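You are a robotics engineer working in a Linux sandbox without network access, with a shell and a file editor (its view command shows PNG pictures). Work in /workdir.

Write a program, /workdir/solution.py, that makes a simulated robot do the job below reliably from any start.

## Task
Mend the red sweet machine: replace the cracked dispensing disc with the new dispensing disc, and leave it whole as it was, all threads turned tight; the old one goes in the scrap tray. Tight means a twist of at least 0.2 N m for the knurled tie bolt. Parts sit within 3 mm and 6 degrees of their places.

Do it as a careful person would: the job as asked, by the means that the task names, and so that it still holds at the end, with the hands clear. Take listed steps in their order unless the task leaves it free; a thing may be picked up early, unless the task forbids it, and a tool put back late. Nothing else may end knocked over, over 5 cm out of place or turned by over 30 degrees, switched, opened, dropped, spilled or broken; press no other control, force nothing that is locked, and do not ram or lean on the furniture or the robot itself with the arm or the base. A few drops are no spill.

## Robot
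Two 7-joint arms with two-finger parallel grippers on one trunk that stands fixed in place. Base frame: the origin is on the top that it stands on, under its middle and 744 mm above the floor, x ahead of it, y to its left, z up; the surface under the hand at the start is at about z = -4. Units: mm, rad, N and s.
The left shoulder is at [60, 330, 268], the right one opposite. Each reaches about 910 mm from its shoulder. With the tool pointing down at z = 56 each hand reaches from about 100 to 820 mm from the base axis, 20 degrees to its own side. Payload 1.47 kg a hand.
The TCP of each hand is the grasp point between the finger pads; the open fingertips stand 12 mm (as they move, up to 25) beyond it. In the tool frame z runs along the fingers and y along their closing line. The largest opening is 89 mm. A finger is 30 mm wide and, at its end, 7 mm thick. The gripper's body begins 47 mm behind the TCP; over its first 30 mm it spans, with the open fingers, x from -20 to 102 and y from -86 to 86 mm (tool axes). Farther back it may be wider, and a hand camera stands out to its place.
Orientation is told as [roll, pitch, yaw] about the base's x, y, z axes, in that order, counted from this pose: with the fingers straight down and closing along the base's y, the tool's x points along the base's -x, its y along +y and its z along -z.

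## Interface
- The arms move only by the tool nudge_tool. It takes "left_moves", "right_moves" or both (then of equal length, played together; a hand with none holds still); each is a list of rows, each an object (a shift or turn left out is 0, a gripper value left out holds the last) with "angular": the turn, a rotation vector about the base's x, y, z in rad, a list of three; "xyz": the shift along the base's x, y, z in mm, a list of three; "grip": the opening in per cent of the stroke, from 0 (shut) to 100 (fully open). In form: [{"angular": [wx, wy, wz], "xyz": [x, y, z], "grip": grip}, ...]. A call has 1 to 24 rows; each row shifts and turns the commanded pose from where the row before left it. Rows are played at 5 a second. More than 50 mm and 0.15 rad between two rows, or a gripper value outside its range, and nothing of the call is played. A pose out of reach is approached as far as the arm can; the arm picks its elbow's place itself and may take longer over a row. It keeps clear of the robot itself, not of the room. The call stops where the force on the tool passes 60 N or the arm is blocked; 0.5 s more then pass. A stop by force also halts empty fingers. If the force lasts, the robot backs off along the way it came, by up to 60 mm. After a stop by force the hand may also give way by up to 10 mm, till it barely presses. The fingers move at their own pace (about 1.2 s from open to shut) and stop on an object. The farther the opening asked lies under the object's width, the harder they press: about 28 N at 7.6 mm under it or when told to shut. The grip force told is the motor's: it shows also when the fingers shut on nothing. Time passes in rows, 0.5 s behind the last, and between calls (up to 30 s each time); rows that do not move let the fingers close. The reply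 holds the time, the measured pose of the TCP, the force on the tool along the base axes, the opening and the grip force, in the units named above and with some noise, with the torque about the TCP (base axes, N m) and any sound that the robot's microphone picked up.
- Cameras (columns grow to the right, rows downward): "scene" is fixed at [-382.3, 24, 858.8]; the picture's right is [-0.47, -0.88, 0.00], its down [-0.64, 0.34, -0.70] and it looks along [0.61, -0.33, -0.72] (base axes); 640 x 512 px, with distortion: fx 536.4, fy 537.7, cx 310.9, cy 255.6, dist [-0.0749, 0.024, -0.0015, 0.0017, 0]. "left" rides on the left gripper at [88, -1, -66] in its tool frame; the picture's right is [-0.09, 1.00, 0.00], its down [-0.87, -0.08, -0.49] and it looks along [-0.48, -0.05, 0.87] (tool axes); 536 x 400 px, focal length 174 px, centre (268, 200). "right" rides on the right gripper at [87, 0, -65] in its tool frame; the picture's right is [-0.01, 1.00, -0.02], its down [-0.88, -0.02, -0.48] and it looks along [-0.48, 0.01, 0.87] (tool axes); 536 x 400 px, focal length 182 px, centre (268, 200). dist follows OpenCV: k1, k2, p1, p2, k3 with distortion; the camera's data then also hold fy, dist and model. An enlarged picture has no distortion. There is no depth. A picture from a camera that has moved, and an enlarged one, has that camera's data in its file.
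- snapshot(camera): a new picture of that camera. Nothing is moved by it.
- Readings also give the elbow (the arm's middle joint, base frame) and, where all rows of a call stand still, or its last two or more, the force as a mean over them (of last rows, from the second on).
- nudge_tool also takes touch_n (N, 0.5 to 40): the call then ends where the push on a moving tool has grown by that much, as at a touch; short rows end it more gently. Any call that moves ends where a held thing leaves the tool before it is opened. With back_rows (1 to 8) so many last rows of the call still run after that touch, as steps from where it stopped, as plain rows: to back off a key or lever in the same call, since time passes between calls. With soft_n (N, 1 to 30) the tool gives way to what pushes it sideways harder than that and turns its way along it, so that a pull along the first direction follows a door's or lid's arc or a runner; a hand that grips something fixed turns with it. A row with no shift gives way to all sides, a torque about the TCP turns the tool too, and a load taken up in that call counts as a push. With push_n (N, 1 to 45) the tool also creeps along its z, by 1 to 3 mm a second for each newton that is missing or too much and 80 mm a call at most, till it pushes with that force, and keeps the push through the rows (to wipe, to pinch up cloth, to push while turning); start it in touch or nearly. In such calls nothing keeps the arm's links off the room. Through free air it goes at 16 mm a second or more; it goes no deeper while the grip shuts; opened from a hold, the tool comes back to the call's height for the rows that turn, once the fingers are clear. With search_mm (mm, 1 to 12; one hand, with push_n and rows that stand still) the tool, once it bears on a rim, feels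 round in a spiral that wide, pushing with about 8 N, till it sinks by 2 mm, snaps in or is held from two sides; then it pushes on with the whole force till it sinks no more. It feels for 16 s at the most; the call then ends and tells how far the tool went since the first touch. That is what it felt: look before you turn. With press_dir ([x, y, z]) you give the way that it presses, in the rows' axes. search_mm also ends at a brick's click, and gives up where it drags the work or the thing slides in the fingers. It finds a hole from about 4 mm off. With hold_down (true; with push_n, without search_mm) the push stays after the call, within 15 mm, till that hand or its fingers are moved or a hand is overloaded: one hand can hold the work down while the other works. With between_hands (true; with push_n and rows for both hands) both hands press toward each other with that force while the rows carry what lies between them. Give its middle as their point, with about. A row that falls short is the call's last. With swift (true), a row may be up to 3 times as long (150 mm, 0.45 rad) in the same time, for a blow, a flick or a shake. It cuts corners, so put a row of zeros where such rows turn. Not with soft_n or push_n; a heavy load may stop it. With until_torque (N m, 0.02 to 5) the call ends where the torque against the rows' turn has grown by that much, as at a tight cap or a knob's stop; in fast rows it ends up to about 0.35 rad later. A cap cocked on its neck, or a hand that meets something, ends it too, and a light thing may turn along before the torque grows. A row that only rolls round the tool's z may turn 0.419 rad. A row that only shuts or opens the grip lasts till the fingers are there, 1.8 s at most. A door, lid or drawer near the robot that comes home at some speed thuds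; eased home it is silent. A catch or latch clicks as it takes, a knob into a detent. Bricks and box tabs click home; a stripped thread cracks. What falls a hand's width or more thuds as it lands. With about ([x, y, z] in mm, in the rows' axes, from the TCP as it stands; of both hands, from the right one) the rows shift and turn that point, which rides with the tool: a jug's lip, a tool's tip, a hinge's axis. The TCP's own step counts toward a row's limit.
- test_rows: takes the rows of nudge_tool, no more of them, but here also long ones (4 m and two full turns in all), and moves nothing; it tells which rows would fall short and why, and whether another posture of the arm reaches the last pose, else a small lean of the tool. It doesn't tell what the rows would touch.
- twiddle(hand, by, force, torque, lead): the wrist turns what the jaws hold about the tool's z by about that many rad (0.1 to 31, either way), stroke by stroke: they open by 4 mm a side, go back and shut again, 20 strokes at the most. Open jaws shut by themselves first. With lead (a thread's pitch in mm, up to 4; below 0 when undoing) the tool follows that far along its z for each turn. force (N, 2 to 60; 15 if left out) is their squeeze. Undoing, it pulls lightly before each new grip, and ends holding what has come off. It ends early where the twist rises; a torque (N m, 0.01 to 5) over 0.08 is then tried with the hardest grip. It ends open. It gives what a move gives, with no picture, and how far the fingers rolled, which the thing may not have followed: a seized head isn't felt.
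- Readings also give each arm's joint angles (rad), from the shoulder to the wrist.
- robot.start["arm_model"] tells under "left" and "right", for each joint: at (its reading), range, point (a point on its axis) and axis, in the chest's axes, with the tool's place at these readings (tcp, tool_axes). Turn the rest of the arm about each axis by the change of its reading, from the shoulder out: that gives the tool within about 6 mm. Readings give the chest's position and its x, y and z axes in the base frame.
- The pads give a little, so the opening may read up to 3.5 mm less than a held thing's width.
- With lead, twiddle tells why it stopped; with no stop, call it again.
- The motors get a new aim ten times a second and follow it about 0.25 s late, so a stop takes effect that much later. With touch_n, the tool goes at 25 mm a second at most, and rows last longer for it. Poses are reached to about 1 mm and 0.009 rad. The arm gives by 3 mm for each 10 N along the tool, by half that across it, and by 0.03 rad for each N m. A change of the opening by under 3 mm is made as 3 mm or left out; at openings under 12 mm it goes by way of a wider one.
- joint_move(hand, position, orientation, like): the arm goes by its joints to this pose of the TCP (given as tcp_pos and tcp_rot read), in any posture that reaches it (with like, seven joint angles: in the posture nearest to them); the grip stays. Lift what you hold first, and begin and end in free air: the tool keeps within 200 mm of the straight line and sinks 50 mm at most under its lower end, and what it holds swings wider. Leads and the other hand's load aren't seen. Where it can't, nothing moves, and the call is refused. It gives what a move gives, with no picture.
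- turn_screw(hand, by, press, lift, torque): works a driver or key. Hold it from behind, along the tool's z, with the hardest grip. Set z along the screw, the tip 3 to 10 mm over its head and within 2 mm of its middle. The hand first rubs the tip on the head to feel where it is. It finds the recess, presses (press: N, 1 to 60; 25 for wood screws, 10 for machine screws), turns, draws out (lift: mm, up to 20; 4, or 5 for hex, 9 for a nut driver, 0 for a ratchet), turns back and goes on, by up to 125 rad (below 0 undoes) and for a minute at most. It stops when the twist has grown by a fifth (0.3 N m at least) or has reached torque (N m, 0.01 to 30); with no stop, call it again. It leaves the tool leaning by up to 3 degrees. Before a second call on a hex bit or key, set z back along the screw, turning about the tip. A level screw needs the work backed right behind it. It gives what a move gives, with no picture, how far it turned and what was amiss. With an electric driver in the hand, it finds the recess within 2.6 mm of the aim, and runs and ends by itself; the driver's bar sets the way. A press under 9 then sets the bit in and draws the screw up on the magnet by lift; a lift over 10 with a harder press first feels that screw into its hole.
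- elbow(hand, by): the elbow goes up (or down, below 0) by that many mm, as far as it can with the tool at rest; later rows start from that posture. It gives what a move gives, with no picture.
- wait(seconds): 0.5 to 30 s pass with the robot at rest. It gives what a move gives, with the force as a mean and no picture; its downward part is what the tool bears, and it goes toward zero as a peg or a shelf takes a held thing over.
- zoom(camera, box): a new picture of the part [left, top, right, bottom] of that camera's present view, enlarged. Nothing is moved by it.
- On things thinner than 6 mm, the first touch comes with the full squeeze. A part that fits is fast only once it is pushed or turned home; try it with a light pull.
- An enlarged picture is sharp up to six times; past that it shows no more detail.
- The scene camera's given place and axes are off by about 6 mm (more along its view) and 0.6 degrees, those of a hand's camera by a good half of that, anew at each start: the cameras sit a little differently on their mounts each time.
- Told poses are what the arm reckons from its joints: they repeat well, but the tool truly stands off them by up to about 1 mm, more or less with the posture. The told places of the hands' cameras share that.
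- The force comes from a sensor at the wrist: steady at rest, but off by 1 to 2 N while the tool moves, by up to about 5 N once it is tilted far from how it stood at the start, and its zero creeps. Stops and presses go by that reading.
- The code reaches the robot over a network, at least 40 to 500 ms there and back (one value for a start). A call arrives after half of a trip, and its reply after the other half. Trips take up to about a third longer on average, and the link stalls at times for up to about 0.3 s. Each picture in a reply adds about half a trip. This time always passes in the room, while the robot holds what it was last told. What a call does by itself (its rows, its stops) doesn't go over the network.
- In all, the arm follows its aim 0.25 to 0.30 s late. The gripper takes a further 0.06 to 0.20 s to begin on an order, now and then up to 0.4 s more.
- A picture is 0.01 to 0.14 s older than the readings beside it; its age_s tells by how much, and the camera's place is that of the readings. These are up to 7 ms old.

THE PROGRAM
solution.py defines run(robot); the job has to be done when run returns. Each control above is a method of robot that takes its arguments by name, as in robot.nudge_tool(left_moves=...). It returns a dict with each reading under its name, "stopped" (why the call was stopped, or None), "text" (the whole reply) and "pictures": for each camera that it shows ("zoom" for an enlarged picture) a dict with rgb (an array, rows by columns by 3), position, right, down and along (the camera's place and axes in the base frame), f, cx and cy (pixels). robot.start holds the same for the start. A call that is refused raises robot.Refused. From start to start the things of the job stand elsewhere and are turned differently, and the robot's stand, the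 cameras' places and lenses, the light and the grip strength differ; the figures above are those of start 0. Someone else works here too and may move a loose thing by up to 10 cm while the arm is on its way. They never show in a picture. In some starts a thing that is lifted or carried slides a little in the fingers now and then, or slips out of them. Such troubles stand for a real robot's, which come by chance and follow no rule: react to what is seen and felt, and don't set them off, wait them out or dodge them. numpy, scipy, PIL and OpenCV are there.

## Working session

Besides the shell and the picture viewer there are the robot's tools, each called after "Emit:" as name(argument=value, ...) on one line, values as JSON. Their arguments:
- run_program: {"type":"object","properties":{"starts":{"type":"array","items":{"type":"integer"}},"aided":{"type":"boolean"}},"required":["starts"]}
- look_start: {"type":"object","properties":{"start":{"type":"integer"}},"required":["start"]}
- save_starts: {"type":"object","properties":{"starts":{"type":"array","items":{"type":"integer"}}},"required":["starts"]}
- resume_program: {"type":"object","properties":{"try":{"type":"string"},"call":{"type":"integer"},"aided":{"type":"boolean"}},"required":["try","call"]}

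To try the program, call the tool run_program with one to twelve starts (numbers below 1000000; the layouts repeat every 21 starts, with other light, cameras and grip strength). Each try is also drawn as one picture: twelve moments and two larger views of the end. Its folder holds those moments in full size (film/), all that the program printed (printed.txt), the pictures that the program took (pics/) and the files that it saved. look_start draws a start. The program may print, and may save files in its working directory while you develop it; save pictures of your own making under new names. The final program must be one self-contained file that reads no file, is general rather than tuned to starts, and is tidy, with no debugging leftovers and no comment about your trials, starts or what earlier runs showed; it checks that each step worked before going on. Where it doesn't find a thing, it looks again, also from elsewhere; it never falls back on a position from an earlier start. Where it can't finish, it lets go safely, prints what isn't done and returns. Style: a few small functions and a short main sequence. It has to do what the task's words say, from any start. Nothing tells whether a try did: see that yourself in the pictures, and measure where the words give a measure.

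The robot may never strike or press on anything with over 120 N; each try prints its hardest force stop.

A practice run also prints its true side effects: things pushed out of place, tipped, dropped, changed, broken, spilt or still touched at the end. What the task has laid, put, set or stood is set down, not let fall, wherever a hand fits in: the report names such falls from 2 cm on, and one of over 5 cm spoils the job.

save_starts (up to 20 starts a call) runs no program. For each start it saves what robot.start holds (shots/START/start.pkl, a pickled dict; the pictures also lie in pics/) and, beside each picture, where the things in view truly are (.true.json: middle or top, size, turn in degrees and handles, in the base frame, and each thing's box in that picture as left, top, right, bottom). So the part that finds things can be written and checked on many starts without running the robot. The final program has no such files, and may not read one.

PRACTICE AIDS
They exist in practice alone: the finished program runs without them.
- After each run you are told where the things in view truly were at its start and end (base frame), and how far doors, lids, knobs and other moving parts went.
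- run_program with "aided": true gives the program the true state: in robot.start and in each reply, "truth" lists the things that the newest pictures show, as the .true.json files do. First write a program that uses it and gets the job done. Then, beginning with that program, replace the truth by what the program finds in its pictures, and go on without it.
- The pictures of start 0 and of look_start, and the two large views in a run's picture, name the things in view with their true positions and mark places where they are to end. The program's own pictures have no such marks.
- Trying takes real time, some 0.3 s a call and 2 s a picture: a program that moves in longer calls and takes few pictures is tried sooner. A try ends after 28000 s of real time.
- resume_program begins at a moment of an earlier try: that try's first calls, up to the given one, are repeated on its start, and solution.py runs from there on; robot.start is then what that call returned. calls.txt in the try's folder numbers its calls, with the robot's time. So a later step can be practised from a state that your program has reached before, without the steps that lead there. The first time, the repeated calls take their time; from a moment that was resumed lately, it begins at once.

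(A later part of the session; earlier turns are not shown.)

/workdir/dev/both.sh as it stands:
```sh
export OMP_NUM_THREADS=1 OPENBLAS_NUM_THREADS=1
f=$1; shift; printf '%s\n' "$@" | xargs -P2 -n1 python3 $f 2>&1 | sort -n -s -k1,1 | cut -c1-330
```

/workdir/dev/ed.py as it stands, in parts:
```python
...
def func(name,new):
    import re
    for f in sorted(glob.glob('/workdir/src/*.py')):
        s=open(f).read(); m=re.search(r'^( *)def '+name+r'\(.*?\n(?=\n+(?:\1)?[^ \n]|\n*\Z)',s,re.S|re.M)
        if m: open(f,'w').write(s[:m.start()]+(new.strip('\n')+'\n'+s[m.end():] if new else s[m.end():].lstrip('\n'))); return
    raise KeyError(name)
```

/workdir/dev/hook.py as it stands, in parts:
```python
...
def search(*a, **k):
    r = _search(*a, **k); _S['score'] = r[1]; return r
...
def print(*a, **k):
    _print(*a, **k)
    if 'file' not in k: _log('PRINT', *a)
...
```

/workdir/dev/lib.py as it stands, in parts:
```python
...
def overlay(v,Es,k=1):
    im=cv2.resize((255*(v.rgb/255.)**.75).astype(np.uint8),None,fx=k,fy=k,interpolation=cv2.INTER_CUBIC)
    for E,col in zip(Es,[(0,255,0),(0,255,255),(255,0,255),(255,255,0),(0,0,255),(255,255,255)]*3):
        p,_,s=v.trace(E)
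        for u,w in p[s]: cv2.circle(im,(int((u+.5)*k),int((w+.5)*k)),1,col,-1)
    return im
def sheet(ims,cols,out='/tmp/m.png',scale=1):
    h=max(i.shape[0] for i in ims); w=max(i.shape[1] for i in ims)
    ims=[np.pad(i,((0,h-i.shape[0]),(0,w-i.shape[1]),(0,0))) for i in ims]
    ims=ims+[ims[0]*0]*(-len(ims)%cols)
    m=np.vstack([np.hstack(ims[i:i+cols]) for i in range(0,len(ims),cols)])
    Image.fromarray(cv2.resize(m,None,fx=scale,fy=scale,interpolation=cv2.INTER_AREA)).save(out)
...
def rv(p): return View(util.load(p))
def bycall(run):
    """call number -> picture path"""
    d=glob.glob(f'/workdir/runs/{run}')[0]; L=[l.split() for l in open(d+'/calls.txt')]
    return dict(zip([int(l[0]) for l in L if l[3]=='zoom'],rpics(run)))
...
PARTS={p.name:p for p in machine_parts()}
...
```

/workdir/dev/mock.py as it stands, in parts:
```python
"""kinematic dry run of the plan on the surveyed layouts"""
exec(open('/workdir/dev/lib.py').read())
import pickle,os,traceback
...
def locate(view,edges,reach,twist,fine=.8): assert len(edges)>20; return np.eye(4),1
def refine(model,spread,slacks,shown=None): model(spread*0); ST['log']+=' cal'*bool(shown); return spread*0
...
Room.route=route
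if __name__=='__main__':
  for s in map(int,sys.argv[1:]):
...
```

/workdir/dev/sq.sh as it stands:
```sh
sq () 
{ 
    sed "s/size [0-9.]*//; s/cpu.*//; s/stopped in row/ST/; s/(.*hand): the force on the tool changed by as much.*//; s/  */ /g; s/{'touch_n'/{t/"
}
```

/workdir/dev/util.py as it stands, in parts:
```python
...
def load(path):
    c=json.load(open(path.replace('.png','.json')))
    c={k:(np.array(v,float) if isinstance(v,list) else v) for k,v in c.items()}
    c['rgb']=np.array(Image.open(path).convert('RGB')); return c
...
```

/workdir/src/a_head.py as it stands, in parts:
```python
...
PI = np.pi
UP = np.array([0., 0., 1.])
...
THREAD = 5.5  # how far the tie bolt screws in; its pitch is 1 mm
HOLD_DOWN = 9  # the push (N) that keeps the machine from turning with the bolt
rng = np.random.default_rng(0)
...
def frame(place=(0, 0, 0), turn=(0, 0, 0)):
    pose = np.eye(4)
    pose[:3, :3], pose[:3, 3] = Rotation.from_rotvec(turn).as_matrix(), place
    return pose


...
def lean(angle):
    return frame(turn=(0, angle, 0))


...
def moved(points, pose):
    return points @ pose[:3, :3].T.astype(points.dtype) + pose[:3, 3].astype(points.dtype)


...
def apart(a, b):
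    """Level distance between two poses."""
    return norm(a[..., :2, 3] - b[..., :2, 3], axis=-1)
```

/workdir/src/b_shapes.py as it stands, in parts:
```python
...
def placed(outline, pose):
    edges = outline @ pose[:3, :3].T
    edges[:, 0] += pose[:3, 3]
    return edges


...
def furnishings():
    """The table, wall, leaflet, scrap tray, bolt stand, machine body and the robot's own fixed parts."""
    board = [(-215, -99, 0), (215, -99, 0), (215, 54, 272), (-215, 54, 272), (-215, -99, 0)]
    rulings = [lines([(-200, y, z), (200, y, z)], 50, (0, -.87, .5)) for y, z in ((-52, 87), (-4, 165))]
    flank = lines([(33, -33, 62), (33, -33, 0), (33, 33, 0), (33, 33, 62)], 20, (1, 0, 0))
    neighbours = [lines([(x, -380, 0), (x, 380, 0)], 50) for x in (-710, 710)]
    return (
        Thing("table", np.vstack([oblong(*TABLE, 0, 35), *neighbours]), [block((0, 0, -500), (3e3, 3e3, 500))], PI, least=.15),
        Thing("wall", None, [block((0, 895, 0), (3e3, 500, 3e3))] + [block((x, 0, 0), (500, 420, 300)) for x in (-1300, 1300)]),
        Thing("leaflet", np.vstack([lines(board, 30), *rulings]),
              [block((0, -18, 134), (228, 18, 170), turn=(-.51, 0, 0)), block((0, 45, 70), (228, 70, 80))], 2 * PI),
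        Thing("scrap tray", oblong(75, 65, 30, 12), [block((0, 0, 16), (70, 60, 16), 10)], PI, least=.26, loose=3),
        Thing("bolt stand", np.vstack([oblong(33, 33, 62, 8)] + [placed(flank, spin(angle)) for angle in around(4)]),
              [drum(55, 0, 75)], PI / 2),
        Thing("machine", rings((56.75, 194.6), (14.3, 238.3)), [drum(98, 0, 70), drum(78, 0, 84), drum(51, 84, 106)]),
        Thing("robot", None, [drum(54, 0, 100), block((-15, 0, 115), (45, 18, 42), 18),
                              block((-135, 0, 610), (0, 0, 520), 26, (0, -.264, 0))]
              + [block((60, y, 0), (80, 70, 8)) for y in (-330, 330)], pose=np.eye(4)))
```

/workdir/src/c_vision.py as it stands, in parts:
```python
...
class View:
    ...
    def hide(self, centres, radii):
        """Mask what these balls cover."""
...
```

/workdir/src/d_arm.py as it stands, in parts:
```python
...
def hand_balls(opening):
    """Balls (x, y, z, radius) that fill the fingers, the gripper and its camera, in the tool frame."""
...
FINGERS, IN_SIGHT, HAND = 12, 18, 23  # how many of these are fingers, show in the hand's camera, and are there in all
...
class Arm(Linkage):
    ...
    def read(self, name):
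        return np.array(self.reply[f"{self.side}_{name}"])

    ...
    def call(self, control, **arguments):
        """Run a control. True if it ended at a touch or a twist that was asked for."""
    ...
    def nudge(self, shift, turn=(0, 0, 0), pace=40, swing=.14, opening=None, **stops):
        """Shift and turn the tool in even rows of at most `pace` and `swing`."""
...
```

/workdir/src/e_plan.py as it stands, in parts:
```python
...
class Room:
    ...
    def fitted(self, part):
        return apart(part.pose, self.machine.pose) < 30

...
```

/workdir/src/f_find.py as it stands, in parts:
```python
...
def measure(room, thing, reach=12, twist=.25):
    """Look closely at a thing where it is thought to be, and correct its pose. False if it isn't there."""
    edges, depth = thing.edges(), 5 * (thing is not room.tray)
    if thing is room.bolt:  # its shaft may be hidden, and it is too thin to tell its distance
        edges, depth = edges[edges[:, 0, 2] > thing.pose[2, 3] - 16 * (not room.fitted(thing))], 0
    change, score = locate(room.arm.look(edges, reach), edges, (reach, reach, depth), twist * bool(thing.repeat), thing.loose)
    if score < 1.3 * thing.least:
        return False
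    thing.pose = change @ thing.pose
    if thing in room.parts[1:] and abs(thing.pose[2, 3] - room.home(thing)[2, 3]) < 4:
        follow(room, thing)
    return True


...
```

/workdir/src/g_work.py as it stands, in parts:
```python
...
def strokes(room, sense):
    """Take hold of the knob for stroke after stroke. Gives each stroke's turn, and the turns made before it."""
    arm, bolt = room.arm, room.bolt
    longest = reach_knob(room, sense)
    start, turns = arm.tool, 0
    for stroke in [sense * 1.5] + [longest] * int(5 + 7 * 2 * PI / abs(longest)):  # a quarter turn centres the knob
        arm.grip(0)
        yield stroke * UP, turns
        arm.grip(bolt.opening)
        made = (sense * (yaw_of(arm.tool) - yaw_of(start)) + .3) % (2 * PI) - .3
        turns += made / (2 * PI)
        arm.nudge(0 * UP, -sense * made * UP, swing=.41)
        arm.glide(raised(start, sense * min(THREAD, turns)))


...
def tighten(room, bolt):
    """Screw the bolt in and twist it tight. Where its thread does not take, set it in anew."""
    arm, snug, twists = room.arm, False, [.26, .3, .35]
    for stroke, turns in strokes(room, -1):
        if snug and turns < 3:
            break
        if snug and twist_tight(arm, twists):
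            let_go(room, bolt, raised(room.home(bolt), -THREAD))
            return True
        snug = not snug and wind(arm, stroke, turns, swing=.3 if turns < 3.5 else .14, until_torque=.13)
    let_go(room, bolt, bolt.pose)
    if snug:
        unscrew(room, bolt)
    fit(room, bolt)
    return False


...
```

```bash
cd /workdir; python3 - <<'E'
import sys; sys.path.insert(0,'dev'); from ed import *
sub("least=.26, loose=3","least=.26, loose=6")
func('twist_tight','''
def twist_tight(arm):
    """Twist till the wrist feels ample torque. Where the pads slip first, what they still hold has to be enough."""
    zero = arm.read("wrist_torque")[2]
    return (arm.nudge(0 * UP, -.7 * UP, swing=.03, push_n=HOLD_DOWN, until_torque=1.7 * TIGHT)
            or arm.read("wrist_torque")[2] - zero > 1.2 * TIGHT
            or arm.call("twiddle", hand=arm.side, by=.4, force=60, torque=1.1 * TIGHT, lead=1))
''')
sub("arm, snug, twists = room.arm, False, [.26, .3, .35]","arm, snug = room.arm, False")
sub("twist_tight(arm, twists)","twist_tight(arm)")
sub("HOLD_DOWN = 9 ","TIGHT = .2  # N m\nHOLD_DOWN = 9 ")
sub("+ .3) % (2 * PI) - .3","+ .6) % (2 * PI) - .6")
sub("""depth = edges[edges[:, 0, 2] > thing.pose[2, 3] - 16 * (not room.fitted(thing))], 0
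""","""depth = edges[edges[:, 0, 2] > thing.pose[2, 3] - 16 * (not room.fitted(thing))], 0
    if thing is room.plate and apart(thing.pose, room.collar.pose) < 30:  # the collar hides its rim
        edges = np.vstack([edges[norm(thing.outline[:, 0, :2], axis=1) < 44], room.collar.edges()])
""")
E
source dev/sq.sh; awk '$1>=80' runs/024_start19/log.txt | grep -v ' \. ' | grep -v DRIFT | sq | sed 's/moved \[[^]]*\]//' | cut -c1-150
```

```text
121 207.9 ===== take_off tie bolt
123 210.0 measure tie bolt True score 0.44 [ 33.97 -174.49 213.42] yaw -145.4  err [ 0.97 1.51 -0.55] true yaw 27.0 tilt 0 z [94.0, 229.0] 
127 214.8 held tie bolt None [-6.32 -3.92 -0.05] [2.71] err [ 1. 0.46 -0.55] true yaw 27.0 tilt 0 z [94.0, 229.0]
132 224.1 held tie bolt None [ 0.13 -0.04 -4.08] [1.08] err [0.06 0.48 0.71] true yaw -6.0 tilt 84 z [113.0, 158.0]
134 226.2 PRINT Trying again: the tie bolt slipped out of the fingers.
135 227.5 ===== take_off tie bolt
139 232.0 measure tie bolt True score 0.38 [-187.59 -112.57 6.24] yaw -134.7  err [ 0.78 -0.78 -0.68] true yaw -26.0 tilt 84 z [-22.0, 26.0] 
139 232.0 find_again tie bolt None score 0.38 [-187.59 -112.57 6.24] yaw -134.7  err [ 0.78 -0.78 -0.68] true yaw -26.0 tilt 84 z [-22.0, 26.0] 
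141 233.9 measure tie bolt True score 0.37 [-187.44 -112.64 6.24] yaw -134.1  err [ 0.54 -0.46 -0.68] true yaw -26.0 tilt 84 z [-22.0, 26.0] 
145 238.9 held tie bolt None [-0.3 -1.05 -6.47] [2.55] err [ 0.71 -0.63 -0.68] true yaw -26.0 tilt 84 z [-22.0, 26.0]
148 242.6 held tie bolt None [-0.3 0.05 -4.39] [2.02] err [-0.15 -0.1 -0.54] true yaw -27.0 tilt 84 z [114.0, 163.0]
153 250.6 measure tie bolt True score 0.31 [-199.78 -125.37 6.24] yaw -136.0  err [ 0.44 -1.45 -0.68] true yaw -22.0 tilt 84 z [-22.0, 25.0] 
153 250.6 ===== take_off lid
155 254.0 measure lid True score 0.67 [ 32.71 -176.09 170.48] yaw -0.0  err [-0.29 -0.09 -0.58] true yaw -138.0 tilt 0 z [171.0, 208.0] 
159 258.8 held lid None [-0.05 -0.04 0.12] [-0.16] err [-0.39 -0.27 -0.58] true yaw -138.0 tilt 0 z [171.0, 208.0]
163 266.2 held lid None [-0.29 -0.24 0.43] [0.11] err [-0.2 0.61 -0.9 ] true yaw 104.0 tilt 0 z [107.0, 144.0]
168 274.1 measure lid True score 0.56 [ 311.6 -449.1 -8.3] yaw -118.5  err [-1.4 -0.1 -0.36] true yaw 104.0 tilt 0 z [-7.0, 30.0] 
168 274.1 ===== take_off globe
171 280.1 measure globe True score 0.30 [ 32.74 -176.79 96.83] yaw -0.0  err [-0.26 -0.79 0.14] true yaw -137.0 tilt 0 z [97.0, 178.0] 
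175 285.6 held globe None [-0.72 0.81 0.41] [0.01] err [ 0.71 -0.85 0.14] true yaw -139.0 tilt 0 z [97.0, 178.0]
179 292.7 held globe None [ 0.66 -0.31 -0.31] [0.45] err [-1.38 -0.84 -0.71] true yaw 115.0 tilt 1 z [106.0, 189.0]
184 301.0 measure globe True score 0.34 [ 460.55 -373.23 -8.37] yaw -106.2  err [-0.45 -0.23 -1.06] true yaw 115.0 tilt 0 z [-7.0, 73.0] 
184 301.0 ===== note_turn_of brush plate
187 305.8 measure brush plate True score 0.44 [ 32.9 -176.31 87.3 ] yaw -137.5  err [-0.1 -0.31 1.92] true yaw -138.0 tilt 0 z [86.0, 111.0] 
187 305.8 ===== take_off collar
189 308.4 measure collar True score 0.48 [ 31.73 -176.57 73.31] yaw -137.5  err [-0.27 -0.57 0.82] true yaw -138.0 tilt 0 z [73.0, 106.0] 
193 313.3 held collar None [-0.28 -0.1 0.37] [-0.02] err [-0.06 -0.48 -0.18] true yaw -138.0 tilt 0 z [73.0, 106.0]
197 319.5 held collar None [-2.41 -0.95 2.19] [2.59] err [-12.1 2.46 7.53] true yaw 86.0 tilt 9 z [89.0, 140.0]
202 326.9 measure collar False score 0.17 [ 308.99 -613.66 -7.85] yaw 98.4  err [-19.01 1.34 -0.34] true yaw 80.0 tilt 0 z [-7.0, 25.0] 
202 326.9 PRINT Trying again: the collar is not where it should be.
203 328.7 ===== take_off collar
207 332.8 measure collar True score 0.39 [ 327.03 -614.69 -8.57] yaw 98.4  err [-0.97 0.31 -1.06] true yaw 80.0 tilt 0 z [-7.0, 25.0] 
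207 332.8 find_again collar None score 0.39 [ 327.03 -614.69 -8.57] yaw 98.4  err [-0.97 0.31 -1.06] true yaw 80.0 tilt 0 z [-7.0, 25.0] 
209 336.0 measure collar True score 0.39 [ 327.63 -614.9 -8.17] yaw 98.4  err [-0.37 0.1 -0.66] true yaw 80.0 tilt 0 z [-7.0, 25.0] 
213 340.9 held collar None [ 0.98 -0.32 0.41] [0.] err [-1.47 0.31 -0.66] true yaw 80.0 tilt 0 z [-7.0, 25.0]
217 349.3 held collar None [-1.26 -0.01 0.26] [-0.15] err [ 1.41 0.07 -0.65] true yaw -96.0 tilt 0 z [108.0, 141.0]
222 357.3 measure collar True score 0.51 [ 99.39 118.45 -8.06] yaw -77.7  err [-0.61 -0.55 -0.55] true yaw -96.0 tilt 0 z [-7.0, 25.0] 
222 357.3 ===== take_off brush plate
224 360.5 measure brush plate True score 0.49 [ 33.05 -175.36 86.46] yaw -137.3  err [0.05 0.64 1.09] true yaw -138.0 tilt 0 z [86.0, 111.0] 
228 365.4 held brush plate None [ 0.25 -0.22 0.49] [-0.27] err [ 0.01 -0.31 0.09] true yaw -138.0 tilt 0 z [86.0, 112.0]
232 371.7 held brush plate None [ 0.39 -0.31 0.42] [-0.16] err [-0.04 0.23 0.08] true yaw 119.0 tilt 0 z [107.0, 132.0]
237 379.7 measure brush plate True score 0.62 [ 309.02 -613.49 -7.82] yaw 118.5  err [ 0.02 -0.49 -0.19] true yaw 118.0 tilt 0 z [-7.0, 17.0] 
237 379.7 ===== note_turn_of cracked disc
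240 385.1 measure cracked disc True score 0.63 [ 32.82 -176.48 72.89] yaw -17.3  err [-0.18 -0.48 -0.02] true yaw -138.0 tilt 0 z [73.0, 101.0] 
240 385.1 ===== scrap cracked disc
243 390.5 measure scrap tray True score 0.43 [ 127.75 -608.07 -7.85] yaw 108.7  err [-2.25 0.93 0.03] true yaw -72.0 tilt 0 z [-7.0, 20.0] 
246 397.3 measure cracked disc True score 0.60 [ 32.68 -175.65 73.13] yaw -17.3  err [-0.32 0.35 0.21] true yaw -138.0 tilt 0 z [73.0, 101.0] 
250 402.3 held cracked disc None [ 0.08 -0.07 0.27] [-0.13] err [-0.36 -0.61 0.21] true yaw -138.0 tilt 0 z [73.0, 101.0]
251 404.7 PRINT Trying again: the cracked disc slipped out of the fingers.
252 405.9 ===== scrap cracked disc
255 410.6 measure scrap tray True score 0.47 [ 128.72 -610.47 -7.85] yaw 108.7  err [-1.28 -1.47 0.03] true yaw -72.0 tilt 0 z [-7.0, 20.0] 
260 417.9 measure cracked disc False score 0.12 [ 25.25 -203.89 -4.4 ] yaw 41.1  err [ -7.75 -27.89 -77.32] true yaw -138.0 tilt 0 z [73.0, 101.0] 
262 419.4 measure cracked disc True score 0.64 [ 32.86 -176.07 72.82] yaw -18.2  err [-0.14 -0.07 -0.1 ] true yaw -138.0 tilt 0 z [73.0, 101.0] 
262 419.4 find_again cracked disc None score 0.64 [ 32.86 -176.07 72.82] yaw -18.2  err [-0.14 -0.07 -0.1 ] true yaw -138.0 tilt 0 z [73.0, 101.0] 
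264 424.3 measure cracked disc True score 0.60 [ 32.27 -175.72 73.12] yaw -18.2  err [-0.73 0.28 0.21] true yaw -138.0 tilt 0 z [73.0, 101.0] 
268 429.2 held cracked disc None [-0.16 -0.08 0.26] [-0.24] err [ 0.35 -0.81 0.2 ] true yaw -138.0 tilt 0 z [73.0, 101.0]
272 436.4 held cracked disc None [0.23 0. 0.14] [-0.19] err [-0.71 0.63 -0.67] true yaw 108.0 tilt 0 z [112.0, 140.0]
277 444.5 measure cracked disc True score 0.66 [ 129.01 -610.71 -4.37] yaw -131.3  err [ 0.01 0.29 -0.29] true yaw 108.0 tilt 0 z [-4.0, 24.0] 
279 446.7 measure scrap tray True score 0.48 [ 128.39 -610.49 -7.85] yaw 108.7  err [-1.61 -1.49 0.03] true yaw -72.0 tilt 0 z [-7.0, 20.0] 
279 446.7 ===== fit new disc
281 450.9 measure new disc True score 0.64 [ -83.12 -407.82 -8.1 ] yaw 110.8  err [-0.12 -0.82 -0.02] true yaw 111.0 tilt 0 z [-7.0, 20.0] 
285 455.5 held new disc None [ 0.47 -0.16 0.61] [-0.23] err [-0.27 0.29 -0.01] true yaw 111.0 tilt 0 z [-7.0, 20.0]
289 464.1 held new disc None [-0.05 -0.2 0.58] [-0.28] err [-0.48 0.05 0.28] true yaw -17.0 tilt 0 z [188.0, 217.0]
310 488.2 measure new disc True score 0.61 [ 32.28 -175.98 73.36] yaw -17.3  err [-0.72 0.02 0.44] true yaw -18.0 tilt 0 z [73.0, 101.0] 
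310 488.2 ===== fit brush plate
313 494.4 measure brush plate True score 0.62 [ 309.08 -613.42 -8.14] yaw 118.5  err [ 0.08 -0.42 -0.51] true yaw 118.0 tilt 0 z [-7.0, 17.0] 
317 500.0 held brush plate None [0.18 0.21 0.14] [-0.1] err [-0.52 -0.74 -0.51] true yaw 118.0 tilt 0 z [-7.0, 17.0]
321 507.0 held brush plate None [ 0.01 0.56 -0.31] [2.1] err [ 0.34 -0.08 0.01] true yaw -137.0 tilt 2 z [198.0, 227.0]
327 514.9 measure brush plate True score 0.45 [ 32.21 -175.22 86.97] yaw -137.1  err [0.21 0.78 0.59] true yaw -138.0 tilt 1 z [85.0, 112.0] 
327 514.9 ===== fit collar
342 546.2 PRINT Trying again: the collar was not seen from enough sides.
343 550.0 ===== fit collar
348 564.3 measure collar False score 0.03 [ 99.39 118.45 -8.06] yaw -77.7  err [-40.61 88.45 -0.55] true yaw -95.0 tilt 0 z [-7.0, 25.0] 
348 564.3 PRINT Trying again: the collar is not where it should be.
349 566.1 ===== fit collar
353 571.1 measure collar True score 0.42 [140.08 29.25 -8.02] yaw -77.7  err [ 0.08 -0.75 -0.51] true yaw -95.0 tilt 0 z [-7.0, 25.0] 
353 571.1 find_again collar None score 0.42 [140.08 29.25 -8.02] yaw -77.7  err [ 0.08 -0.75 -0.51] true yaw -95.0 tilt 0 z [-7.0, 25.0] 
355 576.4 measure collar True score 0.48 [140.47 29.22 -7.76] yaw -77.7  err [ 0.47 -0.78 -0.24] true yaw -95.0 tilt 0 z [-7.0, 25.0] 
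359 581.5 held collar None [-2.04 -1.86 0.49] [-0.38] err [ 2.43 1.36 -0.24] true yaw -97.0 tilt 0 z [-7.0, 25.0]
363 586.8 held collar None [-2.3 0.74 0.56] [-0.12] err [ 2.71 -1.43 -0.16] true yaw -157.0 tilt 0 z [188.0, 221.0]
412 637.9 PRINT Trying again: the collar does not go into its seat.
419 652.2 ===== fit collar
423 655.4 measure collar True score 0.44 [ -61.06 -515.99 -8.26] yaw -3.9  err [-0.06 0.01 -0.75] true yaw -18.0 tilt 0 z [-7.0, 25.0] 
423 655.4 find_again collar None score 0.44 [ -61.06 -515.99 -8.26] yaw -3.9  err [-0.06 0.01 -0.75] true yaw -18.0 tilt 0 z [-7.0, 25.0] 
425 658.1 measure collar True score 0.42 [ -60.77 -515.89 -7.57] yaw -3.9  err [ 0.23 0.11 -0.05] true yaw -18.0 tilt 0 z [-7.0, 25.0] 
429 663.0 held collar None [-0.58 -2.07 -0.25] [-2.42] err [-0.82 5.11 -0.05] true yaw -23.0 tilt 0 z [-7.0, 25.0]
433 671.3 held collar None [-3.54 1.71 0.21] [0.09] err [ 4.19 -2.38 0.97] true yaw -157.0 tilt 0 z [187.0, 220.0]
454 696.1 measure collar True score 0.48 [ 32.64 -175.16 73.23] yaw -137.5  err [-0.36 -0.16 0.74] true yaw -156.0 tilt 0 z [73.0, 106.0] 
454 696.1 ===== fit globe
457 704.3 measure globe True score 0.35 [ 460.55 -373.46 -8.43] yaw -106.2  err [-0.45 -0.46 -1.12] true yaw 115.0 tilt 0 z [-7.0, 73.0] 
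461 710.4 held globe None [ 0.12 -1.22 0.61] [0.18] err [-0.87 0.67 -1.12] true yaw 116.0 tilt 0 z [-7.0, 73.0]
462 712.2 PRINT Trying again: the globe slipped out of the fingers.
463 713.6 ===== fit globe
467 717.7 measure globe True score 0.36 [ 507.7 -386.94 -8.85] yaw -106.2  err [-0.3 -0.94 -1.54] true yaw 110.0 tilt 0 z [-7.0, 73.0] 
467 717.7 find_again globe None score 0.36 [ 507.7 -386.94 -8.85] yaw -106.2  err [-0.3 -0.94 -1.54] true yaw 110.0 tilt 0 z [-7.0, 73.0] 
469 721.8 measure globe True score 0.36 [ 507.01 -386.79 -8.43] yaw -106.2  err [-0.99 -0.79 -1.12] true yaw 110.0 tilt 0 z [-7.0, 73.0] 
473 727.0 held globe None [ 0.28 -0.28 0.71] [0.2] err [-1.36 -0.4 -1.12] true yaw 110.0 tilt 0 z [-7.0, 73.0]
474 729.0 PRINT Trying again: the globe slipped out of the fingers.
475 730.1 ===== fit globe
479 734.7 measure globe True score 0.36 [ 535.98 -414.5 -8.85] yaw -106.2  err [-1.02 -0.5 -1.54] true yaw 109.0 tilt 0 z [-7.0, 73.0] 
479 734.7 find_again globe None score 0.36 [ 535.98 -414.5 -8.85] yaw -106.2  err [-1.02 -0.5 -1.54] true yaw 109.0 tilt 0 z [-7.0, 73.0] 
481 739.0 measure globe True score 0.34 [ 536.29 -413.8 -8.62] yaw -106.2  err [-0.71 0.2 -1.31] true yaw 109.0 tilt 0 z [-7.0, 73.0] 
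485 744.2 held globe None [-0.91 0.09 0.62] [-0.08] err [ 0.51 -0.59 -1.31] true yaw 110.0 tilt 0 z [-7.0, 73.0]
489 751.5 held globe None [ 0.18 -1.3 0.28] [-0.15] err [-0.1 1.09 -0.47] true yaw -144.0 tilt 1 z [211.0, 295.0]
495 759.6 measure globe True score 0.36 [ 31.84 -176.02 96.78] yaw -0.0  err [-1.16 -0.02 0.09] true yaw -144.0 tilt 0 z [97.0, 178.0] 
495 759.6 ===== fit lid
498 766.8 measure lid True score 0.58 [ 312.65 -449.02 -8. ] yaw -118.5  err [-0.35 -0.02 -0.06] true yaw 104.0 tilt 0 z [-7.0, 30.0] 
502 771.5 held lid None [-0.24 -0.02 0.07] [-0.05] err [-0.01 0.19 -0.06] true yaw 104.0 tilt 0 z [-7.0, 30.0]
506 778.3 held lid None [0.04 0.55 0.24] [-1.95] err [ 0.57 -0. -0.53] true yaw -137.0 tilt 0 z [287.0, 325.0]
512 785.5 measure lid True score 0.68 [ 31.36 -176.79 171.14] yaw -0.0  err [-0.64 0.21 0.08] true yaw -137.0 tilt 0 z [171.0, 208.0] 
512 785.5 ===== fit tie bolt
515 789.5 measure tie bolt True score 0.35 [-199.72 -125.62 6.24] yaw -136.0  err [ 0.5 -1.68 -0.68] true yaw -22.0 tilt 84 z [-22.0, 25.0] 
519 794.5 held tie bolt None [ 0. 0.55 -4.49] [1.31] err [-0.18 -2.02 -0.68] true yaw -21.0 tilt 84 z [-22.0, 25.0]
522 801.8 REFUSED joint_move [ 1.42 -0.39 -0.08 2.12 0.26 2.24 0.38] [ 39.42 -163.25 369.8 ] it found no way there; nothing moved
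522 801.8 REFUSED joint_move [ 1.42 -0.39 -0.08 2.12 0.26 2.24 0.38] [ 39.42 -163.25 369.8 ] it found no way there; nothing moved
522 801.8 REFUSED joint_move [ 1.42 -0.39 -0.08 2.12 0.26 2.24 0.38] [ 39.42 -163.25 369.8 ] it found no way there; nothing moved
522 801.8 REFUSED joint_move [ 1.42 -0.39 -0.08 2.12 0.26 2.24 0.38] [ 39.42 -163.25 369.8 ] it found no way there; nothing moved
525 806.6 held tie bolt None [-3.63 -4. -1.17] [2.2] err [ 1.15 -0.13 0.68] true yaw 48.0 tilt 1 z [230.0, 365.0]
533 824.8 measure tie bolt True score 0.48 [ 33.92 -173.68 213.42] yaw -126.1  err [ 0.92 1.32 -0.55] true yaw 47.0 tilt 0 z [94.0, 229.0] 
533 824.8 ===== tighten tie bolt
535 827.8 measure lid True score 0.48 [ 32.74 -176.41 170.66] yaw -0.0  err [-0.26 -0.41 -0.4 ] true yaw -137.0 tilt 0 z [171.0, 208.0] 
611 972.4 end sweet machine body [27.0, -170.0, 48.0] -136.0 0 [-7.0, 103.0]
611 972.4 end new dispensing disc [32.0, -175.0, 87.0] -16.0 0 [73.0, 101.0]
611 972.4 end brush plate [32.0, -175.0, 99.0] -137.0 1 [85.0, 112.0]
611 972.4 end globe collar [32.0, -176.0, 89.0] -155.0 0 [73.0, 106.0]
611 972.4 end sweet machine globe [33.0, -176.0, 137.0] -143.0 0 [97.0, 178.0]
611 972.4 end sweet machine lid [32.0, -176.0, 190.0] -136.0 0 [171.0, 208.0]
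611 972.4 end knurled tie bolt [32.0, -175.0, 156.0] -18.0 0 [88.0, 223.0]
611 972.4 end cracked dispensing disc [129.0, -611.0, 10.0] 108.0 0 [-4.0, 24.0]
611 972.4 end scrap tray [130.0, -609.0, 7.0] -72.0 0 [-7.0, 20.0]
```

```bash
cd /workdir; cat > dev/heldstat.py <<'E'
import re,glob,sys,numpy as np
np.set_printoptions(suppress=True,precision=1,linewidth=200)
D={}
for f in sum((sorted(glob.glob(f'runs/{p}/log.txt')) for p in sys.argv[1:]),[]):
    prev=None
    for l in open(f):
        m=re.match(r' *(\d+) +\S+ held (.*?) None',l)
        if 'measure' in l: prev=None
        if not m: continue
        A=[np.array(a.replace(',',' ').split(),float) for a in re.findall(r'\[([^\]]*)\]',l)]
        if len(A)<3: continue
        y=np.radians(float(re.search(r'true yaw (\S+)',l).group(1))); d=complex(*A[0][:2])*np.exp(-1j*y); e=complex(*A[2][:2])*np.exp(-1j*y)
        if prev is not None: D.setdefault(m.group(2),[]).append((abs(e),abs(e+d-prev),abs(e+d),abs(e+d-prev/2)))
        prev=d
for k,v in D.items():
    v=np.array(v); print(f'{k:13s}',len(v),'none/rel/abs/half  median',np.median(v,0),'p90',np.percentile(v,90,axis=0),'max',v.max(0))
E
python3 dev/heldstat.py '017*' '023*' '024*'; for f in runs/024*/log.txt runs/023_start{3,5,11}/log.txt; do awk '/=====/{if(n>0)printf "%s:%d ",p,n; p=$5 $6; n=0} /\[0\. 0\. 3\.\] 0.00/{n++} END{print ""}' $f; done
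```

```text
tie bolt      42 none/rel/abs/half  median [0.9 5.4 1.7 3.9] p90 [2.  7.5 5.7 5.7] max [2.6 8.4 6.7 6.8]
lid           40 none/rel/abs/half  median [0.6 0.6 0.5 0.6] p90 [1.3 1.  1.1 1. ] max [1.7 1.6 1.5 1.5]
globe         39 none/rel/abs/half  median [1.1 1.  0.7 0.6] p90 [1.8 2.2 1.  1.4] max [2.6 3.7 4.2 3.9]
collar        41 none/rel/abs/half  median [0.8 0.9 0.8 0.8] p90 [1.6 2.2 1.3 1.8] max [12.3 14.7 14.6 14.6]
brush plate   45 none/rel/abs/half  median [0.5 0.7 0.6 0.6] p90 [1.1 1.6 1.2 1.2] max [1.7 2.3 2.3 1.9]
cracked disc  20 none/rel/abs/half  median [0.7 0.6 0.6 0.6] p90 [1.1 1.  1.3 1. ] max [1.9 1.4 1.5 1.5]
new disc      20 none/rel/abs/half  median [0.8 0.5 0.6 0.6] p90 [1.2 1.1 1.2 1.2] max [1.6 1.8 1.6 1.6]


brushplate:4 
newdisc:3 tiebolt:4 

brushplate:16 brushplate:16 brushplate:16 brushplate:16 brushplate:16 brushplate:16 

newdisc:5 collar:16 collar:5 
globe:4 
tiebolt:6 


tiebolt:2 
globe:3 
newdisc:1 tiebolt:6 
```

```bash
cd /workdir; source dev/sq.sh; for r in 024_start14 024_start4 023_start11; do echo $r; awk '/===== fit tie/{p=1} /===== tight/{p=0} p' runs/$r/log.txt | grep -E "touch_n': 3|held|measure" | sq | sed 's/T \[[^]]*\]//; s/\. nudge//' | cut -c1-150 | head -22; done; for r in 024_start13 024_start20 024_start19; do echo $r; grep -B4 -A2 -m1 '\[0\. 0\. 3\.\] 0.00' runs/$r/log.txt | sq | cut -c1-170; done
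```

```text
024_start14
263 444.7 measure tie bolt True score 0.41 [ 402.14 -174.06 9.96] yaw 90.4 moved [-0.15 0.05 0. ] err [-0.49 1.36 0.67] true yaw -31.0 tilt 84 z [-20.
267 449.8 held tie bolt None [ 1.6 0.06 -3.51] [0.47] err [0.42 1.36 0.68] true yaw -31.0 tilt 84 z [-20.0, 29.0]
271 457.3 held tie bolt None [-1.52 5.79 -0.03] [2.22] err [ 0.7 -0.73 1.11] true yaw -71.0 tilt 0 z [249.0, 395.0]
274 461.4  r 24r [ 0. 0. -47.8] 0.00 {t: 3} > [ 620.5 -242.5 375.9] F [-0.7 0.4 -0.1]  w 30.4 ST 5 
277 464.5  r 24r [ 0. 0. -47.4] 0.00 {t: 3} > [ 619.2 -243. 374.9] F [-1. 0.4 -0.4]  w 30.4 ST 5 
280 467.5  r 24r [ 0. 0. -47.9] 0.00 {t: 3} > [ 620.2 -244.6 374.3] F [-1.4 0.7 -0.3]  w 30.4 ST 4 
283 470.3  r 24r [ 0. 0. -47.7] 0.00 {t: 3} > [ 620.4 -241.9 375.8] F [-0.7 0.7 -0.1]  w 30.4 ST 4 
286 477.3  r 24r [ 0. 0. -47.5] 0.00 {t: 3} > [ 618.6 -243.3 331. ] F [-1.1 0.4 -0.3]  w 30.4 
287 482.8  r 24r [ 0. 0. -47.5] 0.00 {t: 3} > [ 619. -242.9 283.5] F [-2.1 0.8 -0.1]  w 30.4 
288 486.6  r 19r [ 0. 0. -37.6] 0.00 {t: 3} > [ 618.9 -245.6 252.2] F [-2.4 -2.7 -1.4]  w 30.4 ST 16 
291 489.2 measure tie bolt True score 0.43 [ 616.37 -230.36 232.57] yaw 105.2 moved [ 1.39 -3.36 0. ] err [0.37 0.64 0.74] true yaw -70.0 tilt 0 z [10
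024_start4
257 551.5 measure tie bolt True score 0.34 [329.88 -77.22 9.44] yaw 58.1 moved [ 0.4 -0.15 0. ] err [ 0.84 -0.59 0.58] true yaw 143.0 tilt 84 z [-22.0
261 558.2 held tie bolt None [ 0.58 0.68 -6.43] [2.4] err [ 0.71 -0.51 0.58] true yaw 143.0 tilt 84 z [-22.0, 30.0]
265 566.6 held tie bolt None [-5.79 3.6 0.27] [2.46] err [ 0.36 0.34 -0.31] true yaw -167.0 tilt 1 z [230.0, 365.0]
268 575.6  r 24r [ 0. 0. -47.4] 0.00 {t: 3} > [162.4 94.6 305.7] F [ 0. -0.6 -0.2]  w 27.9 
269 581.5  r 24r [ 0. 0. -47.4] 0.00 {t: 3} > [162.2 94.7 257.5] F [ 0. -0.4 -0.2]  w 27.9 
270 585.4  r 15r [ 0. 0. -29.7] 0.00 {t: 3} > [162.3 94.1 232.9] F [-0.1 -0.4 0.5]  w 27.9 ST 15 
273 588.8 measure tie bolt True score 0.48 [152.19 102.54 214.1 ] yaw 122.9 moved [ 2.11 -0.43 0. ] err [ 1.19 -1.46 0.77] true yaw -167.0 tilt 0 z [9
393 868.3 measure tie bolt True score 0.56 [150.74 101.71 214.1 ] yaw 77.1 moved [ 0.66 -1.25 0. ] err [-0.26 -1.29 0.77] true yaw 25.0 tilt 0 z [95.0
397 874.9 held tie bolt None [ 0.65 1.93 -1.42] [-0.95] err [-0.75 -1.41 0.77] true yaw 24.0 tilt 0 z [95.0, 228.0]
400 880.9 held tie bolt None [ 1.17 6.99 -1.19] [2.35] err [-0.4 -2.1 0.67] true yaw 28.0 tilt 0 z [229.0, 363.0]
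403 886.1  r 24r [ 0. 0. -47.3] 0.00 {t: 3} > [146.1 82.9 347.1] F [-0.3 -0.8 0.6]  w 27.9 ST 6 
406 890.4  r 24r [ 0. 0. -47.8] 0.00 {t: 3} > [146.9 83.8 347.1] F [ 0. -0.5 0.2]  w 27.9 ST 5 
409 895.6  r 24r [ 0. 0. -47.5] 0.00 {t: 3} > [146. 81.8 345.5] F [-0.1 -0.7 -0.7]  w 27.9 ST 5 
412 899.8  r 24r [ 0. 0. -47.3] 0.00 {t: 3} > [147.8 84.3 346.4] F [ 0. -0.8 -0.5]  w 27.9 ST 4 
415 908.1  r 24r [ 0. 0. -47.8] 0.00 {t: 3} > [145.6 82.6 301.4] F [ 0. -0.5 -0.5]  w 27.9 
416 913.1  r 24r [ 0. 0. -47.8] 0.00 {t: 3} > [145.6 82.2 265.6] F [ 0.4 -0.9 -1.6]  w 27.9 ST 20 
419 919.4  r 21r [ 0. 0. -41.8] 0.00 {t: 3} > [147.2 81.8 245. ] F [-0.3 -0.2 -1.9]  w 27.9 ST 15 
422 924.8  r 10r [ 0. 0. -20.] 0.00 {t: 3} > [146.7 84.5 233.4] F [ 0.6 -0.9 0. ]  w 27.6 ST 9 
425 928.1 measure tie bolt True score 0.50 [149.96 99.86 214.1 ] yaw 90.1 moved [-0.12 -3.11 0. ] err [-0.04 -2.14 0.77] true yaw 34.0 tilt 0 z [95.0,
545 1214.8 measure tie bolt True score 0.53 [150.86 101.23 214.1 ] yaw 91.3 moved [ 0.78 -1.73 0. ] err [-0.14 -1.77 0.77] true yaw -107.0 tilt 0 z [9
549 1221.4 held tie bolt None [-0.12 1.47 -1.69] [0.81] err [-0.14 -1.77 0.77] true yaw -107.0 tilt 0 z [95.0, 228.0]
552 1226.8 held tie bolt None [ 1.05 6.7 -1.04] [2.46] err [-0.58 -1.91 0.63] true yaw -118.0 tilt 0 z [230.0, 363.0]
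023_start11
264 472.3 measure tie bolt True score 0.34 [423.53 -60.92 11.18] yaw 1.2 moved [ 0.82 -0.27 0. ] err [ 0.08 -1.05 -0.99] true yaw 95.0 tilt 84 z [-21.
268 477.3 held tie bolt None [-0.21 2.82 -4.72] [1.02] err [ 0.08 -1.09 -0.99] true yaw 95.0 tilt 84 z [-21.0, 35.0]
272 486.4 held tie bolt None [-3.9 -1.2 -1.67] [0.54] err [ 0.06 -0.77 0.7 ] true yaw -27.0 tilt 2 z [244.0, 387.0]
275 489.9  l 24r [ 0. 0. -47.3] 0.00 {t: 3} > [218. 76.1 370.4] F [ 0.1 0. -0.9]  w 29.6 ST 6 
278 496.9  l 24r [ 0. 0. -47.7] 0.00 {t: 3} > [217.1 76.5 326.1] F [-0.1 0.6 -0.2]  w 29.6 
279 500.5  l 24r [ 0. 0. -47.7] 0.00 {t: 3} > [217. 76.4 299.7] F [-0.4 1.1 -1.6]  w 29.6 ST 15 
282 504.0  l 24r [ 0. 0. -47.8] 0.00 {t: 3} > [217.6 75.3 294.3] F [-1. 1.9 -1.2]  w 29.6 ST 7 
285 506.9  l 24r [ 0. 0. -47.4] 0.00 {t: 3} > [218.7 77. 294.2] F [-0.9 0.5 -1. ]  w 29.6 ST 4 
288 512.5  l 24r [ 0. 0. -47.4] 0.00 {t: 3} > [217.3 75.7 267.5] F [ 0.3 0.9 -1. ]  w 29.6 ST 17 
291 515.5  l 13r [ 0. 0. -24.8] 0.00 {t: 3} > [218. 75.5 267.8] F [-0.4 1.3 -1.5]  w 29.6 ST 3 
294 520.1  l 13r [ 0. 0. -25.6] 0.00 {t: 3} > [219.2 77.2 250.8] F [ 0.1 0.1 -0.1]  w 29.6 ST 12 
297 522.7 measure tie bolt True score 0.49 [207.68 72.59 229.29] yaw -172.4 moved [ 3.4 -1.43 0. ] err [ 1.68 -0.41 0.58] true yaw -28.0 tilt 0 z [103
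024_start13
209 384.8 held brush plate None [ 0.14 0.12 -3.56] [-5.59] err [ 1.6 -0.56 4.86] true yaw -173.0 tilt 0 z [199.0, 226.0]
210 386.6 . nudge r 4r [ 4.3 0.2 -91.2] 0.00 > [ 183.2 -126.8 154. ] F [ 0.1 0.6 -0.9] T [-0.09 0.03 0. ] w 16.8 
211 387.5 . nudge r 1r [0.3 0.5 0. ] 0.00 > [ 184.1 -126.1 154.5] F [ 0. 0.5 -0.5] T [-0.07 0.01 0. ] w 16.8 
212 390.4 . nudge r 14r [ 0. 0. -26.2] 0.00 {t: 3} > [ 184. -125.7 137.2] F [-0.1 0.2 -0.5] T [-0.12 0.04 -0.01] w 16.8 ST 11 
213 391.3 . nudge r 1r [0. 0. 3.] 0.00 > [ 183.9 -125.8 140.5] F [ 0.1 0.5 -0.9] T [-0.07 0.02 -0.01] w 16.8 
214 392.2 . nudge r 1r [-0.9 -0.1 0. ] 0.00 > [ 183.2 -125.5 140.4] F [ 0.6 0.4 -0.9] T [-0.08 -0.03 0.02] w 16.8 
215 393.7 . nudge r 7r [ 0. 0. -12.1] 0.00 {t: 3} > [ 183.2 -125.6 137.1] F [0. 0.1 0. ] T [-0.07 -0.02 0. ] w 16.8 ST 4 
024_start20
236 414.9 held globe None [2.25 0.95 0.35] [0.17] err [-1.48 -0.88 -0.84] true yaw 107.0 tilt 0 z [209.0, 290.0]
237 417.2 . nudge r 4r [ 0.7 0.3 -93.1] -0.00 > [414.4 -82.1 211.6] F [-0.6 -0.5 -0.9] T [ 0.09 -0.08 0. ] w 3.9 
238 418.1 . nudge r 1r [0.8 0. 0. ] 0.00 > [415.5 -81.8 211.8] F [-0.4 -0.1 -0.4] T [ 0.04 -0.05 0.01] w 3.9 
239 420.8 . nudge r 14r [ 0. 0. -26.5] 0.00 {t: 3} > [415.4 -81.4 195.6] F [-0.4 -0.1 -0.4] T [ 0.01 -0.06 0. ] w 3.9 ST 11 
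240 421.6 . nudge r 1r [0. 0. 3.] 0.00 > [414.8 -81.3 198.3] F [-0.4 -0.2 -0.4] T [ 0.05 -0.05 0. ] w 3.9 
241 422.4 . nudge r 1r [-0.1 -0.3 0. ] 0.00 > [414.9 -81.3 198.3] F [-0.5 -0.1 -0.5] T [ 0.04 -0.06 0. ] w 3.9 
242 423.8 . nudge r 7r [ 0. 0. -13.] 0.00 {t: 3} > [415.3 -81.9 195.6] F [-0.3 -0.4 -0.2] T [ 0.08 -0.04 0. ] w 3.9 ST 4 
024_start19
289 464.1 held new disc None [-0.05 -0.2 0.58] [-0.28] err [-0.48 0.05 0.28] true yaw -17.0 tilt 0 z [188.0, 217.0]
290 465.5 . nudge r 3r [ -0.2 -0.1 -79.1] -0.00 > [ 38.5 -170.4 152.3] F [ 0.2 0. -0.5] T [ 0.01 -0.03 -0.02] w 24.3 
291 466.2 . nudge r 1r [-0.7 -0.5 0. ] 0.00 > [ 37.2 -171.3 151.6] F [-0.3 0. -0.7] T [ 0. -0.07 0.02] w 24.3 
292 468.2 . nudge r 21r [ 0. 0. -41.1] 0.00 {t: 3} > [ 37.7 -171. 141.8] F [-0.3 0. -0.4] T [ 0.03 -0.09 0.03] w 24.3 ST 7 
293 469.0 . nudge r 1r [0. 0. 3.] 0.00 > [ 37.8 -170.6 144.6] F [-0.4 0. -0.7] T [ 0. -0.1 0.03] w 24.3 
294 469.8 . nudge r 1r [-0.5 0.2 0. ] 0.00 > [ 37.8 -170.6 144.6] F [-0.4 0.1 -0.7] T [ 0. -0.09 0.03] w 24.3 
295 471.1 . nudge r 18r [ 0. 0. -34.1] 0.00 {t: 3} > [ 37.6 -171.1 142.3] F [-0.5 0.1 -0.6] T [ 0.01 -0.11 0.05] w 24.3 ST 4 
```

```bash
cd /workdir; cat > dev/heldtest.py <<'E'
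exec(open('/workdir/dev/lib.py').read())
cv2.setNumThreads(1)
def old(view,tool,edges):
    def slid(x): return frame(x[:3] + 20 * UP) @ lean(x[3]) @ frame(-20 * UP)
    return slid(refine(lambda x: [(view, placed(edges, tool @ slid(x)))], np.array([1, 1, 1, .02]), (14, 10, 6, 4, 2))),0
def new(view,tool,edges,reach=(12,12,1),twist=.25):
    side=frame(turn=(PI/2,0,0)); keep=view.pose; view.pose=side@inv(tool)@view.pose
    ch,sc=locate(view,placed(edges,side),reach,twist); view.pose=keep
    return inv(side)@ch@side,sc
def cases(run):
    H=pickle.load(open(f'/workdir/runs/{run}/held.pkl','rb')); P=bycall(run); last=None
    for n,h in sorted(H.items()):
        if n not in P or not h['truth']: continue
        second=last is not None and last[1]==h['name'] and n-last[0]<9; last=(n,h['name'])
        if not second and int(run[:3])<25: continue
        v=rv(P[n]); v.pose=v.pose@h['fix']; f=hand_balls(h['w'])[:IN_SIGHT]; v.hide(moved(f[:,:3],h['tool']),f[:,3])
        p=PARTS[h['name']]; p.size=h['size']; yield n,h,v,p
def err(h,p,ch):
    z=[b[0][2,3]+s*b[1][2] for b in p.blocks for s in(-1,1)]; P=h['tool']@ch@h['held']
    e=moved(np.array([0,0,(min(z)+max(z))/2*p.size]),P)-h['truth']['centre']
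    return norm(e[:2]),abs(e[2]),abs(np.degrees(np.arccos(min(1,P[2,2])))-h['truth']['tilt'])
if __name__=='__main__':
  for run in sys.argv[1:]:
    if not os.path.exists(f'/workdir/runs/{run}/held.pkl'): continue
    for n,h,v,p in cases(run):
        E=p.edges(h['held']); r=new(v,h['tool'],E)
        print(0,run,n,h['name'].split()[-1],*np.round(np.r_[err(h,p,np.eye(4)),err(h,p,old(v,h['tool'],E)[0]),err(h,p,r[0])],1),round(r[1],2))
E
time bash dev/both.sh dev/heldtest.py $(cd runs; ls -d 017* 023* 024*) > /tmp/h.txt; cat > dev/hs.py <<'E'
import numpy as np
np.set_printoptions(suppress=True,precision=1,linewidth=200)
L=[l.split() for l in open('/tmp/h.txt')]
for k in sorted({l[3] for l in L}):
    v=np.array([l[4:] for l in L if l[3]==k],float); print(f'{k:7s}',len(v),'med',np.median(v,0)[:-1],'p90',np.percentile(v,90,axis=0)[:-1],'score',v[:,-1].min())
for l in L:
    v=np.array(l[4:],float)
    if l[3]!='bolt' and (v[:3].max()>2.9 or v[-4:-1].max()>2.9): print(*l)
E
python3 dev/hs.py
```

```text
bolt    42 med [0.9 0.7 0.4 1.6 1.2 1.8 5.2 3.7 7.2] p90 [ 2.   2.4  0.8  3.6  3.8  2.6 15.4 16.  10.2] score 0.43
collar  41 med [0.8 0.4 0.3 0.8 0.4 0.3 0.8 0.4 0.3] p90 [1.6 1.5 0.5 1.3 1.1 0.4 1.3 1.1 0.5] score 0.23
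disc    40 med [0.8 0.7 0.3 0.6 0.5 0.3 0.6 0.5 0.3] p90 [1.2 1.3 0.5 1.3 0.9 0.5 1.3 0.9 0.5] score 0.37
globe   39 med [1.1 0.5 0.4 0.6 0.5 0.5 0.6 0.4 0.4] p90 [1.7 1.2 0.9 1.  1.  0.8 1.  1.  0.8] score 0.21
lid     40 med [0.6 0.5 0.3 0.6 0.4 0.4 0.5 0.4 0.4] p90 [1.3 1.1 0.5 1.2 1.  0.6 1.1 1.  0.6] score 0.58
plate   45 med [0.5 0.5 0.4 0.5 0.4 0.4 0.5 0.4 0.4] p90 [1.1 1.3 0.7 1.2 1.2 0.9 1.2 1.  0.7] score 0.53
0 017_start10 122 collar 1.4 3.2 1.8 2.5 2.1 1.2 2.4 2.1 1.2 0.5
0 017_start10 138 plate 0.5 6.8 0.2 0.3 1.8 2.9 0.5 1.0 0.4 0.67
0 017_start6 152 plate 0.5 4.5 0.1 0.6 0.0 0.2 0.6 0.3 0.1 0.63
0 023_start11 116 globe 0.9 7.3 1.2 2.0 6.9 2.0 0.3 0.2 0.2 0.27
0 024_start13 209 plate 1.7 4.9 0.5 0.8 1.2 5.3 1.6 0.4 0.7 0.65
0 024_start16 179 disc 1.9 3.7 0.7 1.0 0.9 0.1 1.0 0.9 0.0 0.63
0 024_start19 197 collar 12.3 7.5 8.4 13.8 9.7 5.9 4.4 7.4 2.5 0.23
0 024_start19 363 collar 3.1 0.2 0.3 0.8 0.4 0.4 0.8 0.4 0.4 0.48
0 024_start19 433 collar 4.8 1.0 0.3 0.9 1.2 0.4 0.9 1.2 0.4 0.49
real	1m12.491s
user	2m15.837s
sys	0m1.876s
```

```bash
cd /workdir; cat > /tmp/d.py <<'E'
__name__='x'; exec(open('/workdir/dev/heldtest.py').read())
ims=[]
for run,calls in (('024_start14',(271,)),('024_start19',(132,197)),('023_start11',(272,))):
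    for n,h,v,p in cases(run):
        if n in calls: E=p.edges(h['held']); ims.append(overlay(v,[placed(E,h['tool'])]+([placed(E,h['tool']@new(v,h['tool'],E,(18,18,1.5),.3)[0])] if n==197 else [])))
sheet(ims,2)
E
python3 /tmp/d.py
```

```text
(no output)
```

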